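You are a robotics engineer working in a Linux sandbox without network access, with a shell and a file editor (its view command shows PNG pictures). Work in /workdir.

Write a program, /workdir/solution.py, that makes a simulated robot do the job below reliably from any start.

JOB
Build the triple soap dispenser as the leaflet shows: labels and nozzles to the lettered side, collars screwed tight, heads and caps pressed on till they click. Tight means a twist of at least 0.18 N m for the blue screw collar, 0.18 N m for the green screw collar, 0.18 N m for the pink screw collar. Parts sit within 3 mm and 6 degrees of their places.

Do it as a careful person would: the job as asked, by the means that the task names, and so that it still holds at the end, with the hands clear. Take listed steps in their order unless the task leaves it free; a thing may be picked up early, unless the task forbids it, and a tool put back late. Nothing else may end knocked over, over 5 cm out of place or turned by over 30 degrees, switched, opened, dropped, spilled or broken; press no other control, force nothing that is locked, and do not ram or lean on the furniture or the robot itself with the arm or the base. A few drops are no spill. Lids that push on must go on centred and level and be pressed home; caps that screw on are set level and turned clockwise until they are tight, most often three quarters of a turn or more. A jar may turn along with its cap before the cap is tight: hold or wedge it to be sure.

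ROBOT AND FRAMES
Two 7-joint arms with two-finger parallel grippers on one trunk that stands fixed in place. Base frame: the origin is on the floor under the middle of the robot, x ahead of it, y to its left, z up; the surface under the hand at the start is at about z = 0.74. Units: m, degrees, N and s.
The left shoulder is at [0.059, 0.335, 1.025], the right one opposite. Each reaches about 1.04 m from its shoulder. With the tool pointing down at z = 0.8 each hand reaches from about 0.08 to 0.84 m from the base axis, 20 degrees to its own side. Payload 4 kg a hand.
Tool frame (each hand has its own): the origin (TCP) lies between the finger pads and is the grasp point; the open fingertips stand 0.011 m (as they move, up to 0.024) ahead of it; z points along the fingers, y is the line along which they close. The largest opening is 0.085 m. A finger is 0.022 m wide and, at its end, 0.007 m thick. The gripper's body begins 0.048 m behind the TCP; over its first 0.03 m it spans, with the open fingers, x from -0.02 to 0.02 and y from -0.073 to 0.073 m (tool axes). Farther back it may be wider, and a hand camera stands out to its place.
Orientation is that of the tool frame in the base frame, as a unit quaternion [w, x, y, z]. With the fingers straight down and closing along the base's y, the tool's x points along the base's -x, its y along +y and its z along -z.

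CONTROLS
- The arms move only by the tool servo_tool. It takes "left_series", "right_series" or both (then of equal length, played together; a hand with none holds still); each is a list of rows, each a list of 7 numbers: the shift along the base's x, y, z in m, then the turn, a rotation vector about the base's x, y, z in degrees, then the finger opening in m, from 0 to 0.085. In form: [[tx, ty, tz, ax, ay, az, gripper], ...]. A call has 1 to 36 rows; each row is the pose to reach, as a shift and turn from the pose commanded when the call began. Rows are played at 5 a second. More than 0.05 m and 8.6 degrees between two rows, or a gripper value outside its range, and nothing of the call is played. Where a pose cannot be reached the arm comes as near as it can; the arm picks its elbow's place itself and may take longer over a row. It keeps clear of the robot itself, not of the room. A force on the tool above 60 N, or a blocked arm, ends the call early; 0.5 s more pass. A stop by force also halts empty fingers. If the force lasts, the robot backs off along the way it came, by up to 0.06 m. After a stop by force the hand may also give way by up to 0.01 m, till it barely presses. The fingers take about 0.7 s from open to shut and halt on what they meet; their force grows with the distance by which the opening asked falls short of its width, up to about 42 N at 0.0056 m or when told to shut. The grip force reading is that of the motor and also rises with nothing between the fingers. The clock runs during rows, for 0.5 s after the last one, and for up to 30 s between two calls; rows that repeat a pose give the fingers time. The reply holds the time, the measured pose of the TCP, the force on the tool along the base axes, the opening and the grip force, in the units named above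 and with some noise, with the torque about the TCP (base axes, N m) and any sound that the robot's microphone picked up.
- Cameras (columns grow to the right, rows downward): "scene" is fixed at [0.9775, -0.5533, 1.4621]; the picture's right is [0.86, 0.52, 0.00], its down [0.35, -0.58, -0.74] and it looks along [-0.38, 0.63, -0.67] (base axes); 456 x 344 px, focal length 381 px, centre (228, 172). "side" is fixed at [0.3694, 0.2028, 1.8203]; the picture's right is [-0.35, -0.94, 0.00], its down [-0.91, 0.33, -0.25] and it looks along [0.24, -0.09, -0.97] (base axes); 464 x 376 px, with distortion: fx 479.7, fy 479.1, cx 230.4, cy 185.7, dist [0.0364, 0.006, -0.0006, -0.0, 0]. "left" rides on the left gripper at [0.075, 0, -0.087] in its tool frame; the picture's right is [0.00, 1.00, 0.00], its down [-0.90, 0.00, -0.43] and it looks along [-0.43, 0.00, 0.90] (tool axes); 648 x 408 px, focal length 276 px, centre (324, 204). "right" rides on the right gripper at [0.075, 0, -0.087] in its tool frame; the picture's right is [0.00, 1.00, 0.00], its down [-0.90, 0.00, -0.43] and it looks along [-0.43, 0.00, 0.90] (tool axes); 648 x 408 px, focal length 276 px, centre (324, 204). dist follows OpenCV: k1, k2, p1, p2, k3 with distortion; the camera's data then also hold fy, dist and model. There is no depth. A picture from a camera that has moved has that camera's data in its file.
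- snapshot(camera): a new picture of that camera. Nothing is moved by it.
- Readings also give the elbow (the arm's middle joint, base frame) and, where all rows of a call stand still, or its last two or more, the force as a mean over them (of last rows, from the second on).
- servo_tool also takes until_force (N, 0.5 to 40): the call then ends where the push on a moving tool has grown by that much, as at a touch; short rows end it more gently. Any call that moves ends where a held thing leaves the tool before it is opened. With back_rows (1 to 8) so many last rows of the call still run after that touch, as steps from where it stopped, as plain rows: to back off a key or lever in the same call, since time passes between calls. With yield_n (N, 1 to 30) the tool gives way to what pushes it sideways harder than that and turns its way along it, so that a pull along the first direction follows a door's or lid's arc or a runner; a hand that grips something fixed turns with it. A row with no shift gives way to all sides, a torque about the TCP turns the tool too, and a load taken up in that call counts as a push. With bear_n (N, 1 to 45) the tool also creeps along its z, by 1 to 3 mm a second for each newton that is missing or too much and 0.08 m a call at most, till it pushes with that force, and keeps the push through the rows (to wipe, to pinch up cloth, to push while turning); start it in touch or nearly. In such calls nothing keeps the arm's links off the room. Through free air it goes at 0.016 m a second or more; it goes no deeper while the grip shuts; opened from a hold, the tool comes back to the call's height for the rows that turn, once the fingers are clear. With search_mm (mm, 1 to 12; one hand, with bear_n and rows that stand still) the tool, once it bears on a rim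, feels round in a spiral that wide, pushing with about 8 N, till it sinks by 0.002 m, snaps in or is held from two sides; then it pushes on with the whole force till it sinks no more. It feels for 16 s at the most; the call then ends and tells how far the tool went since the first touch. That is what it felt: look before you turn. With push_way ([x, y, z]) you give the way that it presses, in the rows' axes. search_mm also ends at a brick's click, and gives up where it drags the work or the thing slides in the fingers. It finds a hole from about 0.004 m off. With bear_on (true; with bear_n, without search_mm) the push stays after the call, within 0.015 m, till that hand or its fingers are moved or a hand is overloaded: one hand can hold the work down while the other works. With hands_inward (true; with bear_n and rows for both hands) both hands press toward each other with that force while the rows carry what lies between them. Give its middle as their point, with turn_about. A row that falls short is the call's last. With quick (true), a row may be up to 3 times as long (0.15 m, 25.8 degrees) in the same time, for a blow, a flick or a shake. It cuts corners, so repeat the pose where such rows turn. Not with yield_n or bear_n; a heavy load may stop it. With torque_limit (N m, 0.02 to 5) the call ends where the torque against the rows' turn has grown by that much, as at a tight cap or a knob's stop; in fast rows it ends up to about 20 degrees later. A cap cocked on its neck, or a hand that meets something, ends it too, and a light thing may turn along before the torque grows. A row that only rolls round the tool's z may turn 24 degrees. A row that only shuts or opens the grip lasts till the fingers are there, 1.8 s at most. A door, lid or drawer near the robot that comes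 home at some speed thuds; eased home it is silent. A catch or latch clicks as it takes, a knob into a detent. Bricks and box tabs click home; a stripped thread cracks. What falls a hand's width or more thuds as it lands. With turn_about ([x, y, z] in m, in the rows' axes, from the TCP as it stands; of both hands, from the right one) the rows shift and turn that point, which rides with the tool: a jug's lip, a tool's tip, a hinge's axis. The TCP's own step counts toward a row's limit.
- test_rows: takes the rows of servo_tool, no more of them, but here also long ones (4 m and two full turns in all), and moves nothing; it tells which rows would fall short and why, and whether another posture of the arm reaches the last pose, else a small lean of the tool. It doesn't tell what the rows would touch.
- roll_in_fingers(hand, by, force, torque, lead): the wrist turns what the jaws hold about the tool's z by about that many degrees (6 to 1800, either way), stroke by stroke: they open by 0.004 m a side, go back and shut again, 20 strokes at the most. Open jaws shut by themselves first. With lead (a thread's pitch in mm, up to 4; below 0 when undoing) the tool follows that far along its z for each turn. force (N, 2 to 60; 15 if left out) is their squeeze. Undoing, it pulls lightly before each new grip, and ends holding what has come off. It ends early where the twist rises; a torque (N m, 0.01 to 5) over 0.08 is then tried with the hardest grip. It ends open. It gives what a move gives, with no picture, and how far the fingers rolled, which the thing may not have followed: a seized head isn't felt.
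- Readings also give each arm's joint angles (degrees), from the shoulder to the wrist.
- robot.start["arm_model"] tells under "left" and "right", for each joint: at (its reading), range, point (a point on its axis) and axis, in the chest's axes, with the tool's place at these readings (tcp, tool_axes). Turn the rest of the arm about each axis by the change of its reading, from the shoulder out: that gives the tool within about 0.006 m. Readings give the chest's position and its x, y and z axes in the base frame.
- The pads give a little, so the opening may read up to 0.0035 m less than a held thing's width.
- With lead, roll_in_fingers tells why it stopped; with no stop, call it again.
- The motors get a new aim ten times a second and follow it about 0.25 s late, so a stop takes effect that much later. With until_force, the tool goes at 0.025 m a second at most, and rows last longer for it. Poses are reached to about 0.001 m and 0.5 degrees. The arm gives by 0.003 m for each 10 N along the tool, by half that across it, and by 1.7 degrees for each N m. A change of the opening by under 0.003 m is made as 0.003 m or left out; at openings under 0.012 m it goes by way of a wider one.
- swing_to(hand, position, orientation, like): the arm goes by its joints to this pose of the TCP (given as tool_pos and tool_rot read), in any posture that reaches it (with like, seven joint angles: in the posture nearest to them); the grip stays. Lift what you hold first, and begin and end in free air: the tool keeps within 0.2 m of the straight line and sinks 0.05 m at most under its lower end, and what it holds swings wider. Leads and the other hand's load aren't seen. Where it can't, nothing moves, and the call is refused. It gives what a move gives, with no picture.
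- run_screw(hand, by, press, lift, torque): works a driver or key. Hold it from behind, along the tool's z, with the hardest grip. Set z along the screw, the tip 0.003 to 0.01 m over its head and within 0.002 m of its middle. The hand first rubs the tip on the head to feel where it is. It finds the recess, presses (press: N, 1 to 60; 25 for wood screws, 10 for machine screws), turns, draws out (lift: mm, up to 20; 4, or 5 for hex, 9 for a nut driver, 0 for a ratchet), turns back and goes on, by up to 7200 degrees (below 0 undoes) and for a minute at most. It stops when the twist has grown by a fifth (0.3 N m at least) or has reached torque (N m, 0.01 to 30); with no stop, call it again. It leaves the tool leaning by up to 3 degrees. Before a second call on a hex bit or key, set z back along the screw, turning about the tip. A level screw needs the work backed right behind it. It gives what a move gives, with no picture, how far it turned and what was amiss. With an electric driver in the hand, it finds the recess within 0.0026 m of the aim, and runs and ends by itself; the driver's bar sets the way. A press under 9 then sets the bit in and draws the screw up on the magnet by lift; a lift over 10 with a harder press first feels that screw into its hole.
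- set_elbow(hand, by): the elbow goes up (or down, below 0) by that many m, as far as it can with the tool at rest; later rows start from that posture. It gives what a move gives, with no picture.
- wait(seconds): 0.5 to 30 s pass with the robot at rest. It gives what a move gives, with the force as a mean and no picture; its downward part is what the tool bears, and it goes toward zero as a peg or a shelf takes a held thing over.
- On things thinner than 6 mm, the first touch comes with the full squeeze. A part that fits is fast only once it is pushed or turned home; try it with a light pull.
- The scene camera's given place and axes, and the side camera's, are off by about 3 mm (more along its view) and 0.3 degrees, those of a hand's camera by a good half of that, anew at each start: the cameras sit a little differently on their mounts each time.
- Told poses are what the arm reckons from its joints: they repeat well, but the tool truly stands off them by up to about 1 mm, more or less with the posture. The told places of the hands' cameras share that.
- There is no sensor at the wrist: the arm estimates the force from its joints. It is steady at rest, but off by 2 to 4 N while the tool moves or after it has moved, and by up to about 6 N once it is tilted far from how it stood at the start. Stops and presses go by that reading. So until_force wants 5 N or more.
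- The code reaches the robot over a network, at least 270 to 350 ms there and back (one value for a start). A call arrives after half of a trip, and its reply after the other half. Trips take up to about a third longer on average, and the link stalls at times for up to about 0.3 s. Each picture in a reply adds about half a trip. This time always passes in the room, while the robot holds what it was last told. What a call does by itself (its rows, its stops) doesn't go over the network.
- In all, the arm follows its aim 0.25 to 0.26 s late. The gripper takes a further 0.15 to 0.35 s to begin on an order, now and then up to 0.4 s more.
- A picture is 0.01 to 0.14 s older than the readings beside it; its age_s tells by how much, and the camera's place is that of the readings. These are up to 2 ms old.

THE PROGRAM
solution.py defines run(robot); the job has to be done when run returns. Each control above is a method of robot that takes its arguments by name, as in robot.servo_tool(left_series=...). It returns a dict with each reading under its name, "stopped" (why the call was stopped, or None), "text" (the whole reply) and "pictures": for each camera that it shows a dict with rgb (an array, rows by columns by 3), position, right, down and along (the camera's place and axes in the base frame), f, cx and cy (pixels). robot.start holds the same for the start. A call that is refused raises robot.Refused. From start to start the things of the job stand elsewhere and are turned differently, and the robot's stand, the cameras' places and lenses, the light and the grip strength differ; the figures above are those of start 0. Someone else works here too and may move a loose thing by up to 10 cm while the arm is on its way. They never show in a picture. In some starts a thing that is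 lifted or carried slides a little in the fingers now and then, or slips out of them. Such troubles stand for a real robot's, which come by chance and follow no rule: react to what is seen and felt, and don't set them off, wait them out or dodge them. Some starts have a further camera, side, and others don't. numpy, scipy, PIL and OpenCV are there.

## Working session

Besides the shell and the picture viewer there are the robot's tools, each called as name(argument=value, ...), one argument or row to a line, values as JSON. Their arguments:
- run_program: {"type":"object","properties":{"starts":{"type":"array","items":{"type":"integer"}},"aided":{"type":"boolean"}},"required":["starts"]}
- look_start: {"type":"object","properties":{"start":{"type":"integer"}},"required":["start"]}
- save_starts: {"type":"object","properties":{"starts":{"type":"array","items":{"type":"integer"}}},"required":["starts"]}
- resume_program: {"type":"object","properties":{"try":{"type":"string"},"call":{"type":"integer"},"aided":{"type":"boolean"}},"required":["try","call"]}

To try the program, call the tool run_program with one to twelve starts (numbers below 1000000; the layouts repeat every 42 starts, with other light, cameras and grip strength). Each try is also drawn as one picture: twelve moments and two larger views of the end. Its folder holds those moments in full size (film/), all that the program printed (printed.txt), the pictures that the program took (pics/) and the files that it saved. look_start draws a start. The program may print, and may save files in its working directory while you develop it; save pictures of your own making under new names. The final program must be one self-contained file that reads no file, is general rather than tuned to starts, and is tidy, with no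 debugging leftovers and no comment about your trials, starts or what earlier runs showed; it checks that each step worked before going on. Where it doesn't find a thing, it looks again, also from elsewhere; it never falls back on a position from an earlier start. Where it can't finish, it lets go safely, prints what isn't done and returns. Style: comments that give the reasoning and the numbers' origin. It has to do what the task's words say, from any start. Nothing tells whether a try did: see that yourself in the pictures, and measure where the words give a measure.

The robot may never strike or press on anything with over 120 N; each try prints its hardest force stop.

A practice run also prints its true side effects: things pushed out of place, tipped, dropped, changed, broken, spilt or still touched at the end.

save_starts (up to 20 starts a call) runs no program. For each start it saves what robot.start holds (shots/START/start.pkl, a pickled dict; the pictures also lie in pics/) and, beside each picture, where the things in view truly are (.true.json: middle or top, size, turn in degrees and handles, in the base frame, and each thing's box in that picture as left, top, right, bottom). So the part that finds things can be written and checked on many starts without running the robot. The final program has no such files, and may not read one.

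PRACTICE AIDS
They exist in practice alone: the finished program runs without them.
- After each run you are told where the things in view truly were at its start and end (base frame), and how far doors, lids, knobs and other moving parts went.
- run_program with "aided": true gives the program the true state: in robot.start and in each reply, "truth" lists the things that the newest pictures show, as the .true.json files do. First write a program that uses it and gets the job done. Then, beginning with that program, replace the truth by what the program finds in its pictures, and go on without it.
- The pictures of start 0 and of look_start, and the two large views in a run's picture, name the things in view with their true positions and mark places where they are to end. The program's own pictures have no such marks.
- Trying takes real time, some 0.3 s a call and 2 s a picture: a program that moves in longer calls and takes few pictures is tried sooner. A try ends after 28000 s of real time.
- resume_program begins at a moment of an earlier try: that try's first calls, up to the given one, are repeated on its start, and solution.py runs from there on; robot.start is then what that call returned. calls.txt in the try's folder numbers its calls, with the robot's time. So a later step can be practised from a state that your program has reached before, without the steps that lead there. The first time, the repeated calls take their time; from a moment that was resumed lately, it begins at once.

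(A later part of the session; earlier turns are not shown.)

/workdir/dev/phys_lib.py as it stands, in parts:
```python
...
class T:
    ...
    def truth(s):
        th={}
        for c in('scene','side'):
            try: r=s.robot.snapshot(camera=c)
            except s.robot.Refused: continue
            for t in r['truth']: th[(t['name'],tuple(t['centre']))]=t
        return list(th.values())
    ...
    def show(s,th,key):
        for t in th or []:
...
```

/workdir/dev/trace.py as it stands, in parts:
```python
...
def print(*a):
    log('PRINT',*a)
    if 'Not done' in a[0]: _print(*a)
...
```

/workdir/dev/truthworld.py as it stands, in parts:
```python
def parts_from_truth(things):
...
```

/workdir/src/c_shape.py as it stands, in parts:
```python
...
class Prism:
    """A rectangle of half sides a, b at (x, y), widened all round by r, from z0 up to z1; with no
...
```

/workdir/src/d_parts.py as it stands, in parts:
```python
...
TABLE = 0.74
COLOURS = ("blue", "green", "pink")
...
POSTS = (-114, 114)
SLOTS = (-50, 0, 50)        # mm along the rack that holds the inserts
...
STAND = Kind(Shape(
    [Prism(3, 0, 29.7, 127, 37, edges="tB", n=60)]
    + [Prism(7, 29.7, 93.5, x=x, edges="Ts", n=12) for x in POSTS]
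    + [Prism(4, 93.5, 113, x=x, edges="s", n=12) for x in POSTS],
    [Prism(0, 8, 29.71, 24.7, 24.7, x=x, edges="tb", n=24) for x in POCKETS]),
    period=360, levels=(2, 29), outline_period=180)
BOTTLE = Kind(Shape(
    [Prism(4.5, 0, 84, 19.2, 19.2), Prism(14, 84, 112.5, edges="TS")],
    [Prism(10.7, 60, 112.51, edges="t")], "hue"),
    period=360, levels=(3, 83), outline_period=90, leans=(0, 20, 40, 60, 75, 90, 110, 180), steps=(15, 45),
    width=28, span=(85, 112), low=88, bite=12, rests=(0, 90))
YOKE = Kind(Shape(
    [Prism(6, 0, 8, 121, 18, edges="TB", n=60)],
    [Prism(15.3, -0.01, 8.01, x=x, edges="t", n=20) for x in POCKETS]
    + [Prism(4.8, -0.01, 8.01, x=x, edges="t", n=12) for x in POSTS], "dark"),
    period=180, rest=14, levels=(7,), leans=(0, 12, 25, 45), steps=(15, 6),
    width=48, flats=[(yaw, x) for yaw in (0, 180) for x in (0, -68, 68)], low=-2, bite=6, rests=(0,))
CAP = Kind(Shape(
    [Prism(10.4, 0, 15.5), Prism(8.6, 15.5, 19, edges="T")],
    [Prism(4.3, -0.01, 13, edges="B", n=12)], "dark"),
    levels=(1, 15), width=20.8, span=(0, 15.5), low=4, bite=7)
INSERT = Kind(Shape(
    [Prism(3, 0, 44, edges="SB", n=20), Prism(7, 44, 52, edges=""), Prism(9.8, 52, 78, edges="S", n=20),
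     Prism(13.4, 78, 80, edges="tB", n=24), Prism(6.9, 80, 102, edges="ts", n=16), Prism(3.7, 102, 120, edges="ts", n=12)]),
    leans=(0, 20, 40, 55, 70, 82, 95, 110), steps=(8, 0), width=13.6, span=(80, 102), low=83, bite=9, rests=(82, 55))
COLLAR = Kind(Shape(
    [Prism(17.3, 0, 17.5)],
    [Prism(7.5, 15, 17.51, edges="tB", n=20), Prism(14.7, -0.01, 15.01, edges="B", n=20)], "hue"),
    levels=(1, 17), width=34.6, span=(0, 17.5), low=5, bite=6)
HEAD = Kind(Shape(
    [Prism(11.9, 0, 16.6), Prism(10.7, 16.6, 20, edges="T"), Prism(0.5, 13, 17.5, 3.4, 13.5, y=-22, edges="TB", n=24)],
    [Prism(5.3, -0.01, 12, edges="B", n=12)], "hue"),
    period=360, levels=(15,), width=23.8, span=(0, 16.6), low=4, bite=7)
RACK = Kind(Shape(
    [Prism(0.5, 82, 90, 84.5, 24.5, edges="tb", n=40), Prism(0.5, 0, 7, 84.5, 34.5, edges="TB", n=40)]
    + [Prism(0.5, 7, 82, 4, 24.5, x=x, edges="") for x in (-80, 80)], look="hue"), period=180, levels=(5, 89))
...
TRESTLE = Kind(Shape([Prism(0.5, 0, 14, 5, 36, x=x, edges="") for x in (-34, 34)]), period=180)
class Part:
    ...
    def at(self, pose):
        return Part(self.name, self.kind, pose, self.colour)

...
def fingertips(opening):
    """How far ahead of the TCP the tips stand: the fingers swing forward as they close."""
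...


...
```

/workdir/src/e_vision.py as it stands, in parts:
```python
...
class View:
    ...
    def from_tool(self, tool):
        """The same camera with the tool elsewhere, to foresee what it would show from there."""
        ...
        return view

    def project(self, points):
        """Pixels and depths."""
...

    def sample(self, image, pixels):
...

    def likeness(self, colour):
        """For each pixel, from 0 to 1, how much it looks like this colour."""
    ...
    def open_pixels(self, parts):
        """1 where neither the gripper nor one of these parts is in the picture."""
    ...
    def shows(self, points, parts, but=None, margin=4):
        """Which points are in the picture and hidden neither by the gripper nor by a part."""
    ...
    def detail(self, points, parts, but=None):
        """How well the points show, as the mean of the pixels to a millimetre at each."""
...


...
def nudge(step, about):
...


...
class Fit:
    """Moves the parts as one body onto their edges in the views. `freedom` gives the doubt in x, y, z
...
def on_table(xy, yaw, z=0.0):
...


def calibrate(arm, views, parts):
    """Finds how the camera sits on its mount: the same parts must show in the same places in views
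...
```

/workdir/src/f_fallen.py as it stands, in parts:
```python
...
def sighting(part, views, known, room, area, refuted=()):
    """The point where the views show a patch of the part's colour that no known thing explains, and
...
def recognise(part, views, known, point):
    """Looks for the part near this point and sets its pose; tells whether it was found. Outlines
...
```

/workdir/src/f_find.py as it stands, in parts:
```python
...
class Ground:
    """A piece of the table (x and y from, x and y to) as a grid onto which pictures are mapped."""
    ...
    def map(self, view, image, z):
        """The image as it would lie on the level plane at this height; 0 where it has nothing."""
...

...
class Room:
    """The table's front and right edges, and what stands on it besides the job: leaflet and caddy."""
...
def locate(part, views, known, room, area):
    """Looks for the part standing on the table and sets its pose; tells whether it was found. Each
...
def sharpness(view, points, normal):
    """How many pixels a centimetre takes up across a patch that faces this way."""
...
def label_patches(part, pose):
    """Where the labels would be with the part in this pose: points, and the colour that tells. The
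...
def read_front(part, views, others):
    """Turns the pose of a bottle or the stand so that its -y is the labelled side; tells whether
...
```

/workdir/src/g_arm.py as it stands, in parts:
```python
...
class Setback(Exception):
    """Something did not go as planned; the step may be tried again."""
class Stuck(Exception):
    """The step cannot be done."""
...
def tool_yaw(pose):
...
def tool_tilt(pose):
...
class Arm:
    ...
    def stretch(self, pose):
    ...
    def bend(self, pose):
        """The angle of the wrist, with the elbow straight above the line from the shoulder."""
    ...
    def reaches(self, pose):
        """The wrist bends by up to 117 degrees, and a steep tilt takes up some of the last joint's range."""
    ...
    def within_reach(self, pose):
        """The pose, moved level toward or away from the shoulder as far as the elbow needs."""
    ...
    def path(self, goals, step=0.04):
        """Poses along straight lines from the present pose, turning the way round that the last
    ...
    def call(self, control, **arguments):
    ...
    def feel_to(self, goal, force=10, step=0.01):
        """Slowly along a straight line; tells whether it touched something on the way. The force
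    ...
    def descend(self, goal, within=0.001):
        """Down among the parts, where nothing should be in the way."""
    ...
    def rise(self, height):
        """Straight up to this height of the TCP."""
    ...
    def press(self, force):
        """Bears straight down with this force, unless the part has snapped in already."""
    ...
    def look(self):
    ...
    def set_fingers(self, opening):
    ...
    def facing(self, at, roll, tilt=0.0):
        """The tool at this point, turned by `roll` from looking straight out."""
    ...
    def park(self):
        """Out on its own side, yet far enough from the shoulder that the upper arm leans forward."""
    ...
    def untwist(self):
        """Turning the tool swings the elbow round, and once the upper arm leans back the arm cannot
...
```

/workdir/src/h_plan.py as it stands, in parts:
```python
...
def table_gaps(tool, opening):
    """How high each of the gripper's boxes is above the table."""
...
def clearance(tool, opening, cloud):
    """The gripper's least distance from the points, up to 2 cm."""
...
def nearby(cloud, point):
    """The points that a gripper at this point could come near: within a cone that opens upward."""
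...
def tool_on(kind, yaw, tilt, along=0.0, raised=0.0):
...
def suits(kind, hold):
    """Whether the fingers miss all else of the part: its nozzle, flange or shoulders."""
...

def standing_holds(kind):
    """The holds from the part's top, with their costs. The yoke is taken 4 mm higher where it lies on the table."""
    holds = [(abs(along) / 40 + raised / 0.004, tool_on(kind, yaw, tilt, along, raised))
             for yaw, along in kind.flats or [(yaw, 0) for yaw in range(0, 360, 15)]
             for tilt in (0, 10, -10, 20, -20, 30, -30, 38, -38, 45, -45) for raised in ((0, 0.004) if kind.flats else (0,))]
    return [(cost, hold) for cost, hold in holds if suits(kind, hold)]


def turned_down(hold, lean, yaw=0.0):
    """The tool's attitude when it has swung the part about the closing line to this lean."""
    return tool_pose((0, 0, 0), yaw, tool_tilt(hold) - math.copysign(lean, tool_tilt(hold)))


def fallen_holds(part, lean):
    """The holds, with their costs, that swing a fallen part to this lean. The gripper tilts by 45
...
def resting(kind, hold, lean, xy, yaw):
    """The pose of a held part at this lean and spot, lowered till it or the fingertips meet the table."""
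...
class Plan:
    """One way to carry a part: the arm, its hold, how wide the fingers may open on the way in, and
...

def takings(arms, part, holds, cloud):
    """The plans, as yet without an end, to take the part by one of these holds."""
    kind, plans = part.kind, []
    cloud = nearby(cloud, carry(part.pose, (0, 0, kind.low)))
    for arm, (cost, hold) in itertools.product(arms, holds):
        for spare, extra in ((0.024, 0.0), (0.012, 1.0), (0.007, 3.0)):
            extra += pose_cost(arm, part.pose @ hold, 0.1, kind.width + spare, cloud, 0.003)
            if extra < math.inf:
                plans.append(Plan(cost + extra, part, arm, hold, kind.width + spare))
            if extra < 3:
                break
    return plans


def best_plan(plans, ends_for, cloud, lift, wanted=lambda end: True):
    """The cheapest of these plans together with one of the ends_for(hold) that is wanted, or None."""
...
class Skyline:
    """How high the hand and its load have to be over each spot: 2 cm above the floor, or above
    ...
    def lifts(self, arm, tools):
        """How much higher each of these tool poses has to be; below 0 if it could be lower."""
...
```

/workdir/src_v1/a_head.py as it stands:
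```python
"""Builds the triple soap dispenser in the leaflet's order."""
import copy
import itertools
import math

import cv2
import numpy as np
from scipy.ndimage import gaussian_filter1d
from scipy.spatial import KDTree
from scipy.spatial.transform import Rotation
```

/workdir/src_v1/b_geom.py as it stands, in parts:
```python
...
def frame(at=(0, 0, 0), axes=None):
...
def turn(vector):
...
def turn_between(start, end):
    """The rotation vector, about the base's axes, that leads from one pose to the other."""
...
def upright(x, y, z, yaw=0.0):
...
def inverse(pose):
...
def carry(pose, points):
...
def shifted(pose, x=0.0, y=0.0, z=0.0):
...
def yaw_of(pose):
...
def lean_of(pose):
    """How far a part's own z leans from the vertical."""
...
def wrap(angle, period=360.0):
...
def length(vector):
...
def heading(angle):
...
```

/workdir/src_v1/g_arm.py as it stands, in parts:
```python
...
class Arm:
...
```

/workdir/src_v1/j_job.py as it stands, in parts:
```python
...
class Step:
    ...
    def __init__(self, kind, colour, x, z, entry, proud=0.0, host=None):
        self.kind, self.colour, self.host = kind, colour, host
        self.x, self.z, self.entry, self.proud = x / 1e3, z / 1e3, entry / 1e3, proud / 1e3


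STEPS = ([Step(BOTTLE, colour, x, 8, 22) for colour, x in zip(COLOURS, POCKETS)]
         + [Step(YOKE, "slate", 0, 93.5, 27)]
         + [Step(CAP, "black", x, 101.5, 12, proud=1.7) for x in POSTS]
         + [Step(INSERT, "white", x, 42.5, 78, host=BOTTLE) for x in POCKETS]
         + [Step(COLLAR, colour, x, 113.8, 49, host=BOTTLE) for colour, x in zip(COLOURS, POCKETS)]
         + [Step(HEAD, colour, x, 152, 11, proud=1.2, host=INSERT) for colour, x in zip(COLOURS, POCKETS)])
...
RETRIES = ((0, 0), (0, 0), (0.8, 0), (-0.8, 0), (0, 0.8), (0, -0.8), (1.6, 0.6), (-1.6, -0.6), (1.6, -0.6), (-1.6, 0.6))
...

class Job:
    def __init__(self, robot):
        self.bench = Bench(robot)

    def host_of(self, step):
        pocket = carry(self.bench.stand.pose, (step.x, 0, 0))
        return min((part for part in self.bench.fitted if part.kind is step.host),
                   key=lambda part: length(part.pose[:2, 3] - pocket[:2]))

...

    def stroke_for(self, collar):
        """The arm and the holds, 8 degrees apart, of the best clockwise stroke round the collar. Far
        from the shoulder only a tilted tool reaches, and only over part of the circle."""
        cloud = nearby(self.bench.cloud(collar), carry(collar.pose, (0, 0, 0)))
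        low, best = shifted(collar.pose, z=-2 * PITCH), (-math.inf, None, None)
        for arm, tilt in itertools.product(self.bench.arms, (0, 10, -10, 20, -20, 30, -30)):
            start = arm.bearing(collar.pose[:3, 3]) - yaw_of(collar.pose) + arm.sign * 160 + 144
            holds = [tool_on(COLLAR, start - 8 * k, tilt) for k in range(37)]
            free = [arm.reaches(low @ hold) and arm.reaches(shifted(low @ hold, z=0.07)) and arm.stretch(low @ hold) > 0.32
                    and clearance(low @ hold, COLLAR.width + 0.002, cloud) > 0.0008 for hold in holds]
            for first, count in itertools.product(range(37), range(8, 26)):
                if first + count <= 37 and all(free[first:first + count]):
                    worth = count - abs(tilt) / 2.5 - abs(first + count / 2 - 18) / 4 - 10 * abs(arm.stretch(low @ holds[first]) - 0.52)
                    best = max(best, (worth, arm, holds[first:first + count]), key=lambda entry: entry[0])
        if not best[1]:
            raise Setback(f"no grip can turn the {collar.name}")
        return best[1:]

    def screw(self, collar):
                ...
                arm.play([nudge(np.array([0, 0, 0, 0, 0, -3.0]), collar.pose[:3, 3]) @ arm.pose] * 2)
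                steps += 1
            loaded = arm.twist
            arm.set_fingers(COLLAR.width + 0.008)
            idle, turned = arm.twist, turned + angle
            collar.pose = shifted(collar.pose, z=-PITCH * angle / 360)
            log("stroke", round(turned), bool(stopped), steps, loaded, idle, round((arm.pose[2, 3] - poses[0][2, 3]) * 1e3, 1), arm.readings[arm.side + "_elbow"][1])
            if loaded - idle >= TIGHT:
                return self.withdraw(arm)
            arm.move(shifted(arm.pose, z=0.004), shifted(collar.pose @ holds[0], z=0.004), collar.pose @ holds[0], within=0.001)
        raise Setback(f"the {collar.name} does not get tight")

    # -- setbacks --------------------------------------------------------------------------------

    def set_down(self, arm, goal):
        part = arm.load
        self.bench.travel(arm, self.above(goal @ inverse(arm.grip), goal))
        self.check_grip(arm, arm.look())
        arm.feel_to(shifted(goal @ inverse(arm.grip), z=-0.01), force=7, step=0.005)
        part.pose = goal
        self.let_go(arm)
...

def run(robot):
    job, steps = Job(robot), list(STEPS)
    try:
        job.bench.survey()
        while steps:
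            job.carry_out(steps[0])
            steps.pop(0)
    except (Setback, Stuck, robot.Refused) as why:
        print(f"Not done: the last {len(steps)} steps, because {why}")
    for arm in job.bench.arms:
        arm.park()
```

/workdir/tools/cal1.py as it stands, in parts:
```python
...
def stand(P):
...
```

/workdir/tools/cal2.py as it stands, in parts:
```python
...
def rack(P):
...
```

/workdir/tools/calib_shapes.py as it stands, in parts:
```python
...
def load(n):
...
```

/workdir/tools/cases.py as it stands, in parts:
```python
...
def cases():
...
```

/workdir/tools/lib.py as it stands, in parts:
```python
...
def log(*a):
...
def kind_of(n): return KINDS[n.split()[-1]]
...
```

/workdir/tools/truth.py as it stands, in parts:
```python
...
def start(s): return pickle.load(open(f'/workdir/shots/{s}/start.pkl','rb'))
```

```bash
cd /workdir && cat > src/i_bench.py <<'E'
# ------------------------------------------------------------------------------------------------
# What is on the table, and the looking that keeps this up to date
# ------------------------------------------------------------------------------------------------

CEILING = 1.02      # for the TCP: the wrist stands 0.38 m higher, and a shelf hangs at 1.41
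# x, y toward the arm's own side, roll and tilt of views that together cover the table and, being
# turned different ways, tell how the camera sits on its mount.
SURVEY = ((0.62, 0.42, 40, 12), (0.62, 0.14, 40, 12), (0.52, 0.14, 115, 0),
          (0.52, 0.42, 80, 0), (0.42, 0.42, 170, 10), (0.42, 0.14, 205, 10))


class Bench:
    def __init__(self, robot):
        readings = dict(robot.start)
        self.arms = [Arm(robot, side, readings) for side in ("left", "right")]
        self.room = None
        self.stand = Part("stand", STAND, colour="slate")
        self.rack = Part("rack", RACK, colour="wood")
        self.trestle = Part("yoke rest", TRESTLE, colour="wood")
        self.fitted = [self.stand]
        self.loose = ([Part(colour + " bottle", BOTTLE, colour=colour) for colour in COLOURS] + [Part("yoke", YOKE, colour="slate")]
                      + [Part(f"{colour} {name}", kind, colour=colour)
                         for name, kind in (("collar", COLLAR), ("head", HEAD)) for colour in COLOURS]
                      + [Part("cap", CAP, colour="black") for _ in POSTS] + [Part("insert", INSERT, colour="white") for _ in SLOTS])

    def standing(self, but=None):
        """The parts that are in no hand and whose place is known."""
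        return [part for part in self.fitted + self.loose + [self.rack, self.trestle]
                if part.pose is not None and part is not but and all(part is not arm.load for arm in self.arms)]

    def missing(self):
        """The parts whose place is not known, the tall ones first: they hide the others."""
        parts = [part for part in [self.rack, self.stand] + self.loose if part.pose is None and not part.racked]
        return sorted(parts, key=lambda part: part.kind is not BOTTLE)

    def cloud(self, but=None):
        return np.concatenate([part.cloud for part in self.standing(but)] + [self.room.cloud])

    def top(self):
        """The height of the tallest part, also of one that may have been moved unseen."""
        return max([part.cloud[:, 2].max() for part in self.standing()] + [TABLE + BOTTLE.shape.height])

    def lose(self, part, where=None):
        racked = [other for other in self.loose if other.racked] + [self.rack]
        for other in racked if part in racked else [part]:
            other.lose(other.middle if where is None else where)

    # -- moving about ----------------------------------------------------------------------------

    def call_on(self, arm):
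        """Only one arm works at a time; the other waits at its side."""
        for other in self.arms:
            if other is not arm:
                other.park()
        if not arm.load:
            arm.untwist()

    def travel(self, arm, goal, low=False):
        """To the goal, or as far above it as things demand; nearer the robot where the leaflet or the
        caddy is in the way. A load is carried `low` while all places are known, so that it comes to
        less harm if it falls."""
        self.call_on(arm)
        low = low and not self.missing()
        skyline, routes = Skyline(self.cloud(), TABLE if low else self.top()), []
        for back in (0, 0.06, 0.12, 0.18):
            by_way_of = [arm.within_reach(shifted(pose, x=-back)) for pose in (arm.pose, goal) if back]
            poses = [arm.pose] + arm.path(by_way_of + [goal], 0.03)
            heights = np.array([pose[2, 3] for pose in poses]) + np.maximum(skyline.lifts(arm, poses), -1.0 if low else 0.0)
            routes.append((np.maximum(heights - CEILING, 0).sum() + back / 50, poses, heights))
            if heights.max() <= CEILING:
                break
        _, poses, heights = min(routes, key=lambda route: route[0])
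        heights[[0, -1]] = np.maximum(heights[[0, -1]], (arm.pose[2, 3], goal[2, 3]))
        # The arm cuts corners, so it climbs a row early, and by 3 cm a row at most.
        apart = np.abs(np.subtract.outer(*[np.arange(len(poses))] * 2))
        heights = np.minimum((heights - 0.03 * np.maximum(apart - 1, 0)).max(axis=1), CEILING)
        log("travel", len(poses), np.round(heights[[0, len(poses) // 2, -1]], 3), "back" * (len(routes) > 1))
        arm.rise(heights[0])
        arm.move(*[arm.within_reach(shifted(pose, z=height - pose[2, 3])) for pose, height in zip(poses[1:], heights[1:])], step=0.048)

    def withdraw(self, arm):
        arm.rise(min(CEILING, self.top() + 0.055))

    def look_at(self, points, normal=None, unlike=()):
        """Takes a picture from where the points show best, if they can be seen at all, and from another
        side than the views in `unlike`. A patch of wall has a `normal`. A loaded hand only shifts."""
        parts, middle, options = self.standing(), points.mean(axis=0), []
        cloud, loaded = self.cloud(), [arm for arm in self.arms if arm.load]
        for arm in loaded or self.arms:
            if arm.load:
                tools = [shifted(arm.pose, x, y) for x, y in itertools.product(np.linspace(-0.08, 0.08, 5), repeat=2)]
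            else:
                tools = [arm.facing((*(middle[:2] + shift), z), roll, tilt) for shift in itertools.product(np.linspace(-0.16, 0.16, 5), repeat=2)
                         for z, tilt in ((0.9, 0), (0.9, 25), (1.0, 0)) for roll in range(45, 280, 45)]
            for tool, lift in zip(tools, Skyline(cloud, self.top()).lifts(arm, tools)):
                tool = shifted(tool, z=max(lift, 0.0))
                if arm.reaches(tool) and tool[2, 3] <= CEILING:
                    view = arm.view.from_tool(tool)
                    worth = view.detail(points, parts) * (1 if normal is None else sharpness(view, points, normal))
                    for other in unlike:        # in full from 45 degrees apart
                        ways = [(one.pose[:3, 3] - middle) / length(one.pose[:3, 3] - middle) for one in (view, other)]
                        worth *= min(1.0, (1 - ways[0] @ ways[1]) / 0.3)
                    effort = length(tool[:3, 3] - arm.pose[:3, 3]) + abs(arm.roll(tool) - arm.roll(arm.pose)) / 400
                    options.append((worth / (1 + effort), arm, tool))
        worth, arm, tool = max(options, key=lambda option: option[0], default=(0, None, None))
        if worth <= 0:
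            return []
        self.travel(arm, tool)
        return [arm.look()]

    def look_round(self, point, radius):
        """Three pictures of what is at this point, from different sides."""
        points, views = np.array([point + r * heading(angle) for angle in range(0, 360, 45) for r in (radius / 3, radius)]), []
        for _ in range(3):
            views += self.look_at(points, unlike=views)
        return views

    # -- finding ---------------------------------------------------------------------------------

    def survey(self):
        views = []
        for arm in reversed(self.arms):
            arm.untwist()
        for arm in self.arms:
            self.call_on(arm)
            for x, y, roll, tilt in SURVEY:
                arm.move(arm.facing((x, arm.sign * y, CEILING), roll, tilt))
                views.append(arm.look())
        self.room = Room(views)
        found = [part for part in self.missing() if self.spot(part, views, self.room.area)]
        for arm in self.arms:
            calibrate(arm, [view for view in views if view.arm is arm], found)
        for part in found + [part for part in self.standing() if part.racked]:
            clearest = max(views, key=lambda view: view.detail(part.cloud[::5], self.standing(part)))
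            self.refit(part, [clearest])
            if part.kind in (STAND, BOTTLE):
                part.front_known = read_front(part, views, self.standing())

    def spot(self, part, views, area):
        """Looks for a part standing upright in these views, and places what goes with it."""
        if not locate(part, views, self.standing(part), self.room, area):
            return False
        if part.kind is YOKE:
            self.trestle.pose = shifted(part.pose, z=-YOKE.rest)
        if part is self.rack:
            slots = [Part("slot", INSERT, part.pose @ frame((x / 1e3, 0, 0.012)), "white") for x in SLOTS]
            slots.sort(key=lambda slot: -Fit([slot], views, [part], on_table(0.002, 0), 0.003).support)
            for insert, slot in zip([other for other in self.loose if other.racked], slots):
                insert.pose = slot.pose
        return True

    def examine(self, part, view, refuted):
        """Goes to look closely at what may be the part in this view; tells whether it was."""
        for _ in range(2):
            contrast, point = sighting(part, [view], self.standing(), self.room, self.room.area, refuted)
            log("sighting", part.name, round(contrast, 2), point)
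            if contrast < 0.15:
                break
            refuted.append(point)
            views = self.look_round(point, part.kind.size + 0.015)
            nearer = sighting(part, views, self.standing(), self.room, (*(point[:2] - 0.07), *(point[:2] + 0.07)))
            if nearer[0] > 0.15 and recognise(part, views, self.standing(), nearer[1]):
                log("FOUND", part.name, np.round(part.middle, 3), round(lean_of(part.pose)))
                if part.kind is YOKE and part.stands and abs(part.pose[2, 3] - TABLE - YOKE.rest) < 0.003:
                    self.trestle.pose = shifted(part.pose, z=-YOKE.rest)
                return True
        return False

    def find(self, part):
        """Looks for a part from new places: first round where it was, then all over the table."""
        areas, refuted = [self.room.area], []
        if part.last_seen is not None:
            areas[:0] = [(*(part.last_seen - margin), *(part.last_seen + margin)) for margin in (0.07, 0.22)]
        for area in areas:
            xy = Ground(area, 0.02).xy.reshape(-1, 2)
            unseen = np.column_stack([xy, np.full(len(xy), TABLE + 0.01)])[self.room.holds(xy) & (xy[:, 0] < 0.93)]
            views = []
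            while len(unseen) and len(views) < 14:
                crowd = np.linalg.norm(unseen[:, None, :2] - unseen[::5, :2], axis=2) < 0.17
                patch = crowd[:, crowd.sum(axis=0).argmax()]
                new = self.look_at(unseen[patch])
                views += new
                if new and (self.examine(part, new[0], refuted) if part.kind.width else self.spot(part, views, self.room.area)):
                    return
                shown = new[0].shows(unseen, self.standing(), margin=25) if new else patch
                unseen = unseen[~(shown if shown.any() else patch)]
        raise Stuck(f"the {part.name} is nowhere to be seen")

    def find_front(self, part):
        """Looks at one side after the other until it is clear which has the label."""
        views, first = [], part.pose
        for yaw in range(0, 360, part.kind.outline_period):
            if not part.front_known:
                side = first @ upright(0, 0, 0, yaw)
                views += self.look_at(np.concatenate([p for p, _ in label_patches(part, side)]), -side[:3, 1])
                self.insist_on(part, views[-1:], 0.005)
                part.front_known = read_front(part, views, self.standing())
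        if not part.front_known:
            raise Setback(f"the label of the {part.name} cannot be made out")

    def find_build(self):
        """Seeks the stand, with all that is in it, within 13 cm and 30 degrees of where it was."""
        pivot, views = self.stand.pose[:3, 3], []
        for _ in range(3):
            views += self.look_at(np.concatenate([part.cloud[::20] for part in self.fitted]), unlike=views)
        shifts, yaws = np.mgrid[-0.13:0.131:0.0065, -0.13:0.131:0.0065, :1].reshape(3, -1).T, np.arange(-30, 31, 3.0)
        border = carry(self.stand.pose, np.insert(Prism(16, 0, 0, 127, 37).ring, 2, 0, axis=1))
        scores = np.zeros((len(yaws), len(shifts)))
        for view, (points, colour) in itertools.product(views, [(part.cloud[::9], part.colour) for part in self.fitted] + [(border, "bare")]):
            image = 0.3 + (view.likeness(colour) - 0.3) * view.open_pixels([])
            points = points[view.shows(points, self.fitted)] - pivot
            for row, yaw in zip(scores, yaws if len(points) else ()):
                row += view.sample(image, view.project(pivot + points @ turn((0, 0, -yaw)) + shifts[:, None])[0]).sum(axis=1)
        before = [part.pose for part in self.fitted]
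        for best in np.argsort(-scores, axis=None)[:30:5]:
            move = nudge(np.array([*shifts[best % len(shifts)], 0, 0, yaws[best // len(shifts)]]), pivot)
            for part, pose in zip(self.fitted, before):
                part.pose = move @ pose
            if self.fit_build(views, 0.008) > 0.5:
                return
        raise Stuck("the stand is nowhere to be seen")

    # -- measuring -------------------------------------------------------------------------------

    def refit(self, part, views, reach=0.005):
        """Sets a part onto its edges; tells whether it is there, as far as the views show."""
        trial, yaw = part.at(part.pose), 6 if part.kind.period or not part.stands else 0
        fit = Fit([trial], views, self.standing(part), on_table(reach, yaw), reach, frame(part.middle)) if views else None
        if not fit or fit.count < 20:
            return True
        log("refit", part.name, np.round(fit.moved[[0, 1, 5]] * (1e3, 1e3, 1), 1), round(fit.support, 2), fit.count)
        if fit.support > 0.35:
            part.pose = trial.pose
        return fit.support > 0.35

    def insist_on(self, part, views, reach):
        if not self.refit(part, views, reach):
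            self.lose(part)
            raise Setback(f"the {part.name} is not where it was")

    def take_stock(self, view):
        """Gives up the places of parts that this view shows to have gone. A part that is there fills
        0.2 of its outline with its colour at the least, and a big one 0.45."""
        for part in self.loose + [self.rack]:
            if part in self.standing() and part.kind is not INSERT:
                points = part.cloud[::5]
                shown = view.shows(points, self.standing(), but=part)
                if shown.mean() > 0.6 and view.sample(view.likeness(part.colour), view.project(points[shown])[0][None]).mean() < (
                        0.3 if part.kind.size > 0.05 else 0.12):
                    log("GONE", part.name)
                    self.lose(part)

    def fit_build(self, views, reach):
        """Fits all that is built so far as one body; gives the share of its edges that were found."""
        trials = [part.at(part.pose) for part in self.fitted]
        others = trials + [part for part in self.standing() if part not in self.fitted]
        fit = Fit(trials, views, others, on_table(max(reach, 0.003), 1.5), reach)
        log("build", np.round(fit.moved[[0, 1, 5]] * (1e3, 1e3, 1), 1), round(fit.support, 2), fit.count, np.round(fit.doubt[[0, 1, 5]] * (1e3, 1e3, 1), 2))
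        if fit.support > 0.35:
            for part, trial in zip(self.fitted, trials):
                part.pose = trial.pose
        return fit.support if fit.count >= 20 else 1.0

    def measure_build(self, views, reach):
        if self.fit_build(views, reach) <= 0.35:
            self.find_build()
            raise Setback("the stand was not where it had been")

    def measure_load(self, arm, view):
        """Sees how the upright load sits in the fingers: it may have slid down, and the facets of a
        neck or head turn it as the pads close. A view from one side tells a slide only from 3 mm on."""
        part, kind, fits = arm.load, arm.load.kind, []
        if not arm.holds(kind):
            raise Setback(f"the {part.name} has slipped in the fingers")
        seat = arm.pose @ arm.seat
        for slide in (0, 0.005, 0.01, 0.015):
            view.held = [part.at(shifted(seat, z=-slide))]
            freedom = (0.0007, 0.0003, 0.002 if slide else 0.0002, 0.3, 1, 0.5 if kind.flats else 4 if kind.period else 0)
            fit = Fit(view.held, [view], self.standing(), freedom, 0.003, upright(*carry(view.held[0].pose, (0, 0, kind.low)), tool_yaw(arm.pose)))
            slid = seat[2, 3] - view.held[0].pose[2, 3]
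            if not slide or slid > 0.003:
                fits.append((fit.support - (0.1 if slide else 0), slid, view.held, fit))
        _, slid, view.held, fit = max(fits, key=lambda entry: entry[0])
        log("in hand", round(arm.width * 1e3, 1), round(slid * 1e3, 1), np.round(fit.moved * (1e3, 1e3, 1e3, 1, 1, 1), 1), round(fit.support, 2), fit.count)
        if fit.support < 0.3:
            view.held = [part.at(seat)]
        elif slid > 0.003:
            arm.seat = inverse(arm.pose) @ shifted(seat, z=-slid)
        arm.grip = inverse(arm.pose) @ view.held[0].pose
E
python3 - <<'E'
p='/workdir/src/j_job.py'; s=open(p).read()
stroke=s[s.index('    def stroke_for'):s.index('    # -- setbacks')]
stroke=stroke.replace('return self.withdraw(arm)','return bench.withdraw(arm)').replace('raise Setback(f"no grip can turn','raise Stuck(f"no grip can turn')
head=s[:s.index('class Job:')]
head=head.replace('''proud / 1e3
''','''proud / 1e3
        self.plan = None        # by which a part was put in
''')
new=head+'''ATTEMPTS = 12       # for each step; turning a fallen part the right way up takes up to three of them
DETOUR = {0: 0, 20: 2, 55: 12, 82: 6, 90: 6, 180: 12}      # the cost of putting a part aside at this lean


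class Job:
    def __init__(self, robot):
        self.robot, self.bench = robot, Bench(robot)
        self.upset = False      # whether the hands have yet to come clear after a setback
        self.in_hand = None     # the plan by which the load goes into its place, while that holds good

    def host_of(self, step):
        pocket = carry(self.bench.stand.pose, (step.x, 0, 0))
        return min((part for part in self.bench.fitted if part.kind is step.host),
                   key=lambda part: length(part.pose[:2, 3] - pocket[:2]))

    def place_of(self, step):
        place = self.bench.stand.pose @ frame((step.x, 0, step.z))
        if step.host:
            place[:2, 3] = self.host_of(step).pose[:2, 3]
        return place

    def carry_out(self, step):
        for _ in range(ATTEMPTS):
            try:
                if self.upset:
                    self.recover()
                if not step.plan:
                    self.bring(step)
                if step.plan:
                    return self.secure(step)
            except (Setback, self.robot.Refused) as why:
                print(f"Setback: {why}")
                self.upset = True
        raise Stuck("it went wrong too often")

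    def bring(self, step):
        """Brings a part to its place, or else one move nearer to that."""
        bench = self.bench
        arm = next((arm for arm in bench.arms if arm.load), None)
        if arm:
            held = [Plan(0, arm.load, arm, inverse(arm.grip), arm.opening)]
            plan = self.in_hand and arm.holds(arm.load.kind) and self.direct(step, held)
            plan, self.in_hand = plan or self.aside_at_once(held), plan
        else:
            for part in bench.missing():
                bench.find(part)
            bench.find_front(bench.stand)
            plan, direct = self.choose(step)
            self.take(plan)
            self.in_hand = plan if direct else None
        if self.in_hand:
            self.put(step, plan)
        else:
            self.set_down(plan)

    def recover(self):
        """Ends with the hands above the parts, holding nothing but a load that is still there."""
        bench = self.bench
        for arm in bench.arms:
            arm.call("wait", seconds=1.0)       # fingers that have lost their load take 0.7 s to shut
            if arm.load and arm.width < 0.003:
                bench.lose(arm.load, arm.pose[:3, 3])
                arm.load = None
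            elif not arm.load and arm.opening == 0 and arm.width > 0.003:
                arm.set_fingers(arm.width + 0.008)
            if not arm.load:
                bench.withdraw(arm)
        self.upset = False

    # -- choosing --------------------------------------------------------------------------------

    def takings(self, part, lean=0, without=None):
        """The ways to take a part so that it can be brought to this lean."""
        holds = standing_holds(part.kind) if (part.stands and not lean) or part.kind.flats else fallen_holds(part, lean)
        return takings(self.bench.arms, part, holds, self.bench.cloud(without or part))

    def direct(self, step, plans):
        """The best of the plans that leads into the step's place, turned any way that looks the same."""
        ends = [self.place_of(step) @ upright(0, 0, 0, yaw) for yaw in range(0, 360, step.kind.period or 15)]
        return plans and best_plan(plans, lambda hold: ends, self.bench.cloud(plans[0].part), step.entry + 0.04)

    def open_spots(self, part, count=5):
        """Places on the table with the most room round them, near where both arms reach best, and
        far enough from its edges for a round part to roll a little."""
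        xy = Ground((0.3, -0.45, 0.75, 0.45), 0.02).xy.reshape(-1, 2)
        xy = xy[self.bench.room.holds(xy, part.kind.size + 0.04)]
        room = KDTree(self.bench.cloud(part)[:, :2]).query(xy)[0] - part.kind.size
        worth = np.where(room > 0.005, np.minimum(room, 0.08) - 0.15 * np.linalg.norm(xy - (0.5, 0), axis=1), -np.inf)
        spots = []
        while len(spots) < count and worth.max(initial=-np.inf) > -np.inf:
            spots.append(xy[worth.argmax()])
            worth[np.linalg.norm(xy - spots[-1], axis=1) < 0.1] = -np.inf
        return spots

    def aside(self, plans, lean, wanted=lambda end: True):
        """The best of the plans that leads to an open spot, with the part at this lean."""
        if not plans:
            return None
        part, spots = plans[0].part, self.open_spots(plans[0].part)
        plan = best_plan(plans, lambda hold: [resting(part.kind, hold, lean, xy, yaw) for xy in spots for yaw in range(0, 360, 30)],
                         self.bench.cloud(part), 0.06, wanted)
        if plan:
            plan.cost += DETOUR[lean]
        return plan

    def aside_at_once(self, plans):
        plan = cheapest(self.aside(plans, lean) for lean in plans[0].part.kind.rests)
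        if not plan:
            raise Stuck(f"there is no room to put the {plans[0].part.name} down")
        return plan

    def onward(self, step, part):
        """The best way to put the part aside such that the next grip gets it further."""
        known, best = {}, None

        def helps(end):
            there, lean = part.at(end), lean_of(end)
            key = (*np.round(there.middle[:2], 2), *np.round(end[:2, 2], 1), round(yaw_of(end) / 20) if part.kind.period else 0)
            if key not in known:
                plans = self.takings(there, 90 if lean > 135 else 0, without=part)
                known[key] = bool(plans and (self.direct(step, plans) if part.stands or part.kind is INSERT else True))
            return known[key]

        for lean in part.kind.rests:
            if not best or best.cost > DETOUR[lean] + 3:
                best = cheapest([best, self.aside(self.takings(part, lean), lean, helps if part.stands or lean > 45 else lambda end: True)])
        return best

    def choose(self, step):
        """A plan, and whether it leads into the step's place. Where no one grip suits both ends, or the
        part has fallen over, it leads to an open spot; where no grip reaches, it makes room."""
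        bench = self.bench
        parts = [part for part in bench.loose if (part.kind, part.colour) == (step.kind, step.colour)]
        if step.kind is BOTTLE and parts[0].stands:
            bench.find_front(parts[0])
        plan = cheapest(self.direct(step, self.takings(part)) for part in parts if part.stands or part.kind is INSERT)
        if plan:
            return plan, True
        plan = cheapest(self.onward(step, part) for part in parts)
        for other in sorted(bench.loose, key=lambda other: length(other.middle - parts[0].middle))[1:4]:
            if not plan and not other.racked and length(other.middle - parts[0].middle) < other.kind.size + 0.1:
                plan = cheapest(self.aside(self.takings(other, lean), lean) for lean in other.kind.rests)
        if not plan:
            raise Stuck(f"no grip reaches the {parts[0].name}")
        return plan, False

    # -- taking and setting down -----------------------------------------------------------------

    def take(self, plan):
        bench, arm, part, kind = self.bench, plan.arm, plan.part, plan.part.kind
        log("TAKE", part.name, arm.side, "cost", round(plan.cost, 1), "tilt", round(tool_tilt(part.pose @ plan.hold)), round(tool_tilt(plan.end @ plan.hold)), "lean", round(lean_of(part.pose)), round(lean_of(plan.end)), "roll", round(arm.roll(part.pose @ plan.hold)), round(arm.roll(plan.end @ plan.hold)))
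        arm.opening = plan.opening
        bench.travel(arm, shifted(part.pose @ plan.hold, z=0.1))
        for height, reach in ((0.035, 0.005), (0.0, 0.003)):
            view = arm.look()
            bench.take_stock(view)
            if bench.missing():
                raise Setback(f"the {bench.missing()[0].name} is not where it was")
            bench.insist_on(part, [view], reach)
            for other in bench.loose:
                if height and other is not part and length(other.middle - part.middle) < 0.13:
                    bench.refit(other, [view])
            if clearance(part.pose @ plan.hold, plan.opening, bench.cloud(part)) < 0.001:
                raise Setback(f"there is less room round the {part.name} than it seemed")
            arm.descend(shifted(part.pose @ plan.hold, z=height), within=0.002 if height else 0.001)
        arm.set_fingers(0)
        if not arm.holds(kind):
            arm.shunned.append(arm.pose)
            bench.lose(part)
            raise Setback(f"the fingers did not close on the {part.name}")
        arm.load, part.racked = part, False
        arm.grip = arm.seat = squared(inverse(arm.pose) @ part.pose, kind)

    def let_go(self, arm):
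        part, arm.load = arm.load, None
        arm.set_fingers(part.kind.width + 0.008)

    def set_down(self, plan):
        """It may settle or roll as it is let go, so it is then looked for anew."""
        bench, arm, tool = self.bench, plan.arm, plan.end @ inverse(plan.arm.grip)
        bench.travel(arm, shifted(tool, z=0.03), low=True)
        arm.descend(shifted(tool, z=0.02))
        arm.feel_to(shifted(tool, z=-0.001), force=7, step=0.005)
        log("SET DOWN", round((arm.pose[2, 3] - tool[2, 3]) * 1e3, 1))
        self.let_go(arm)
        bench.lose(plan.part, carry(plan.end, plan.part.kind.middle))
        arm.move(arm.pose @ frame((0, 0, -0.025)), step=0.01, within=0.006)
        bench.withdraw(arm)

    # -- fitting ---------------------------------------------------------------------------------

    def measure_place(self, step, views, reach):
        self.bench.measure_build(views, reach)
        if step.host:
            self.bench.refit(self.host_of(step), views, 0.002)

    def put(self, step, plan):
        """Sets the load into its place, presses it home if it snaps, and lets go."""
        bench, arm, part = self.bench, plan.arm, plan.part
        spin = upright(0, 0, 0, yaw_of(plan.end) - yaw_of(self.place_of(step)))

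        def seated(above=0.0):
            return shifted(self.place_of(step) @ spin @ inverse(arm.grip), z=above)

        bench.travel(arm, seated(step.entry + 0.035), low=True)
        views = [arm.look()]
        bench.measure_load(arm, views[-1])
        self.measure_place(step, views, 0.005)
        if part.kind in (BOTTLE, YOKE):     # they hide their own place
            outline = np.array([(x, y, 0.001) for x in np.linspace(-1, 1, 7) * part.kind.shape.radius * 0.7 for y in (-0.024, 0, 0.024)])
            views += bench.look_at(carry(self.place_of(step) @ frame((0, 0, step.entry + 0.002)), outline))
            bench.measure_load(arm, views[-1])
            self.measure_place(step, views, 0.003)
            bench.travel(arm, seated(step.entry + 0.035), low=True)
        arm.clicked = False
        for x, y in RETRIES:
            if arm.pose[2, 3] > seated(step.entry + 0.016)[2, 3]:
                arm.descend(seated(step.entry + 0.012))
            views = views[-2:] + [arm.look()]
            bench.measure_load(arm, views[-1])
            self.measure_place(step, views, 0.002)
            aim = shifted(seated(), *(turn((0, 0, tool_yaw(arm.pose))) @ (x / 1e3, y / 1e3, 0)))
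            arm.move(shifted(aim, z=step.entry + 0.004), step=0.01, within=0.0004)
            log("aim", np.round((arm.pose[:3, 3] - aim[:3, 3])[:2] * 1e3, 1), np.round(turn_between(aim, arm.pose), 1))
            touched = arm.feel_to(shifted(aim, z=-0.008), force=8, step=0.004)
            left = arm.pose[2, 3] - aim[2, 3] - step.proud
            log("TOUCH", touched, round(left * 1e3, 1), np.round((arm.pose[:3, 3] - aim[:3, 3])[:2] * 1e3, 1), arm.readings[arm.side + "_wrist_force"])
            if not arm.holds(part.kind):
                raise Setback(f"the {part.name} has slipped in the fingers")
            # A rim stops a part 5.5 mm short or more. An insert slides home once its cone is in the neck.
            if left < (0.03 if part.kind is INSERT else 0.0035):
                break
            arm.rise(aim[2, 3] + step.entry + 0.008)
        else:
            self.in_hand = None
            arm.shunned.append(arm.pose)
            raise Setback(f"the {part.name} does not go in")
        for force in (16, 26) if step.proud else ():        # at 30 N it slides in the fingers
            arm.press(force)
        self.let_go(arm)
        part.pose, step.plan = self.place_of(step) @ spin, plan
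        bench.loose.remove(part)
        bench.fitted.append(part)

    def check_fitted(self, step):
        """Sees that the part has stayed in its place. The yoke hardly shows against the stand, but was
        felt to go down over pins and necks, which it cannot leave."""
        bench, arm, part = self.bench, step.plan.arm, step.plan.part
        bench.withdraw(arm)
        view = arm.look()
        bench.measure_build([view], 0.002)
        if part.kind is not YOKE and not bench.refit(part, [view], 0.003) and not bench.refit(part, bench.look_round(part.middle, 0.02), 0.003):
            bench.fitted.remove(part)
            bench.loose.append(part)
            bench.lose(part)
            step.plan = None
            raise Setback(f"the {part.name} has not stayed in its place")
        log("FITTED", part.name, np.round((part.pose - self.place_of(step))[:2, 3] * 1e3, 1), round(wrap(yaw_of(part.pose) - yaw_of(self.place_of(step)), part.kind.period or 1), 1), arm.clicked)

    def secure(self, step):
        self.check_fitted(step)
        if step.proud and not step.plan.arm.clicked:
            self.press_on_top(step.plan)
            self.check_fitted(step)
        if step.kind is COLLAR:
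            self.screw(step.plan.part)

    def press_on_top(self, plan):
        """With the shut fingertips, the lowest edge of them over the part's axis."""
        arm, part = plan.arm, plan.part
        axes = (plan.end @ plan.hold)[:3, :3]
        edge = 0.011 * np.sign(axes[2, 0]) if abs(axes[2, 0]) > 0.1 else 0.0
        tool = frame(carry(part.pose, (0, 0, part.kind.shape.height)), axes) @ frame((edge, 0, -fingertips(0)))
        arm.opening = 0.0
        self.bench.travel(arm, shifted(tool, z=0.03))
        arm.descend(shifted(tool, z=0.008))
        arm.feel_to(shifted(tool, z=-0.005), force=6, step=0.004)
        for force in (20, 32, 45, 45):
            arm.press(force)
        if not arm.clicked:
            raise Setback(f"the {part.name} has not clicked")

'''+stroke.rstrip()+'''


def run(robot):
    job, steps = Job(robot), list(STEPS)
    try:
        job.bench.survey()
        while steps:
            job.carry_out(steps[0])
            steps.pop(0)
    except (Setback, Stuck, robot.Refused) as why:
        print(f"Not done: the last {len(steps)} steps, because {why}")
    for arm in job.bench.arms:
        arm.park()
'''
new=new.replace('''or more


ATTEMPTS''','''or more
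ATTEMPTS''')
open(p,'w').write(new)
p='/workdir/src/h_plan.py'; s=open(p).read()
s=s.replace('''def takings(arms''','''def cheapest(plans):
    return min(filter(None, plans), key=lambda plan: plan.cost, default=None)


def takings(arms''')
s=s.replace('''def turned_down(''','''def squared(grip, kind):
    """The part's pose in the tool frame once the pads have centred it and laid it along their faces."""
    point, line = carry(grip, (0, 0, kind.span.mean())), grip[:3, 1 if kind.flats else 2]
    along = Rotation.align_vectors([line * ((0, 1, 0) if kind.flats else (1, 0, 1))], [line])[0].as_matrix()
    return frame(point * (1, 0, 1), along) @ frame(-point) @ grip


def turned_down(''')
s=s.replace('''def standing_holds(kind):''','''@functools.lru_cache(maxsize=None)
def standing_holds(kind):''')
open(p,'w').write(s)
p='/workdir/src/a_head.py'; s=open(p).read(); s=s.replace('import itertools','import functools\nimport itertools'); open(p,'w').write(s)
E
cat > tools/planall.py <<'E'
import sys; sys.path.insert(0,'/workdir/tools')
from lib import *
import lib
class Rob:
    Refused=KeyError
    def __init__(s,st): s.start=st
class Rm:
    cloud=np.zeros((0,3))
    def __init__(s,front): s.front=front
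    def holds(s,xy,m=0): return (xy[...,0]>s.front+m)&(xy[...,0]<s.front+.44-m)&(abs(xy[...,1])<.6)
def job_for(s):
    job=Job(Rob(start(s))); b=job.bench; P=parts_from_truth(truth(s))
    b.stand.pose=P['stand'].pose; b.stand.front_known=True; b.rack.pose=P['rack'].pose; b.trestle.pose=P['trestle'].pose; n={}
    for p in b.loose:
        k=p.name
        if k in('cap','insert'): n[k]=n.get(k,-1)+1; k+=str(n[k])
        p.pose=P[k].pose; p.front_known=True
    b.room=Rm(min(p.cloud[:,0].min() for p in b.standing())-.02)
    return job
def desc(plan):
    p=plan.part; return f"{p.name} {plan.arm.side[0]} c{plan.cost:.0f} t{tool_tilt(p.pose@plan.hold):.0f}>{tool_tilt(plan.end@plan.hold):.0f} l{lean_of(p.pose):.0f}>{lean_of(plan.end):.0f}"
if __name__=='__main__':
  for s in map(int,sys.argv[1:]):
    job=job_for(s); b=job.bench; out=[]; t=time.time()
    try:
      for step in STEPS:
        for _ in range(4):
            plan,direct=job.choose(step); p=plan.part
            if not direct or plan.cost>8: out.append(('' if direct else 'ASIDE ')+desc(plan))
            p.pose=plan.end; p.racked=False
            if direct: b.loose.remove(p); b.fitted.append(p); break
        else: out.append('LOOP')
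        if p.kind is COLLAR: job.stroke_for(p); p.pose=shifted(p.pose,z=-.0053)
    except Stuck as e: out.append('STUCK '+str(e))
    if out: print(s,f'{time.time()-t:.0f}s','; '.join(out))
E
export OMP_NUM_THREADS=1 OPENBLAS_NUM_THREADS=1; time (python3 tools/planall.py $(seq 0 20) >/tmp/o1 2>&1 & python3 tools/planall.py $(seq 21 41) > /tmp/o2 2>&1; wait); cat /tmp/o1 /tmp/o2
```

```text
4 13s ASIDE pink bottle l c1 t-20>-20 l0>0
7 13s STUCK no grip reaches the green head
14 6s insert l c9 t-38>-38 l0>0; STUCK no grip reaches the blue collar
17 12s STUCK no grip reaches the pink head
23 33s ASIDE blue head r c0 t10>10 l0>0; ASIDE pink collar l c0 t-0>-0 l0>0; STUCK no grip reaches the green collar
30 10s green collar l c8 t-45>-45 l0>0
real	5m5.170s
user	9m37.284s
sys	0m1.694s
```

```bash
cd /workdir && cat > /tmp/a.py <<'E'
import sys; sys.path.insert(0,'/workdir/tools')
from planall import *
for s,name in ((7,'green head'),(14,'blue collar'),(17,'pink head'),(23,'green collar')):
    job=job_for(s); b=job.bench
    for step in STEPS:
        if (step.colour+' '+name.split()[1]==name and step.kind is kind_of(name)): break
        p=next(p for p in b.loose if (p.kind,p.colour)==(step.kind,step.colour)); p.pose=job.place_of(step); p.racked=False; b.loose.remove(p); b.fitted.append(p)
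    p=next(p for p in b.loose if p.name==name); cl=b.cloud(p); print(s,name,np.round(p.middle,3),'stand',np.round(b.stand.pose[:2,3],2),round(yaw_of(b.stand.pose)),'rack',np.round(b.rack.pose[:2,3],2),round(yaw_of(b.rack.pose)),'takings',len(job.takings(p)))
    R=[]
    for arm in b.arms:
        for yaw in range(0,360,5):
            for tilt in range(-60,61,5):
                h=tool_on(p.kind,yaw,tilt); t=p.pose@h
                if not suits(p.kind,h): continue
                c=[clearance(shifted(t,z=z),p.kind.width+.007,nearby(cl,p.middle)) for z in (0,.03,.06)] if arm.stretch(t)<.735 else [0]
                if min(c)>.002: R.append((arm.side[0],yaw,tilt,round(arm.stretch(t),3),round(arm.stretch(shifted(t,z=.1)),3),round(arm.roll(t)),round(arm.bend(t)),round(min(c)*1e3,1),round(table_gaps(t,.03)[2:].min()*1e3)))
    R=[r for r in R if -5<r[5]<325]
    print(len(R)); 
    for r in sorted(R,key=lambda r:-min(r[7],6)+max(0,r[4]-.7)*200+max(0,abs(r[5]-160)-135)/5+abs(r[2])/30)[:4]: print('   ',r)
E
export OMP_NUM_THREADS=1 OPENBLAS_NUM_THREADS=1; python3 /tmp/a.py
```

```text
7 green head [ 0.696 -0.025  0.753] stand [0.61 0.02] 90 rack [ 0.64 -0.27] -92 takings 0
19
    ('r', 100, -45, 0.719, 0.721, 78, 87, 4.4, 30)
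    ('r', 280, 45, 0.719, 0.721, 258, 87, 4.4, 13)
    ('r', 100, -40, 0.715, 0.719, 80, 83, 3.8, 33)
    ('r', 280, 40, 0.715, 0.719, 260, 83, 3.8, 25)
14 blue collar [ 0.808 -0.118  0.75 ] stand [0.74 0.17] 91 rack [ 0.73 -0.15] -89 takings 0
8
    ('r', 20, -10, 0.727, 0.74, 190, 75, 6.5, 46)
    ('r', 25, -10, 0.726, 0.74, 184, 74, 6.5, 46)
    ('r', 30, -10, 0.726, 0.74, 179, 74, 6.5, 46)
    ('r', 15, -10, 0.728, 0.742, 195, 76, 6.5, 46)
17 pink head [ 0.803 -0.5    0.753] stand [ 0.54 -0.15] 109 rack [ 0.7  -0.44] -78 takings 0
11
    ('r', 100, -10, 0.71, 0.724, 185, 67, 6.3, 46)
    ('r', 105, -10, 0.71, 0.724, 179, 67, 6.3, 46)
    ('r', 110, -10, 0.711, 0.724, 174, 67, 6.3, 46)
    ('r', 95, -10, 0.711, 0.725, 190, 68, 6.3, 46)
23 green collar [ 0.468 -0.071  0.75 ] stand [0.47 0.1 ] -93 rack [ 0.46 -0.2 ] -87 takings 0
0
```

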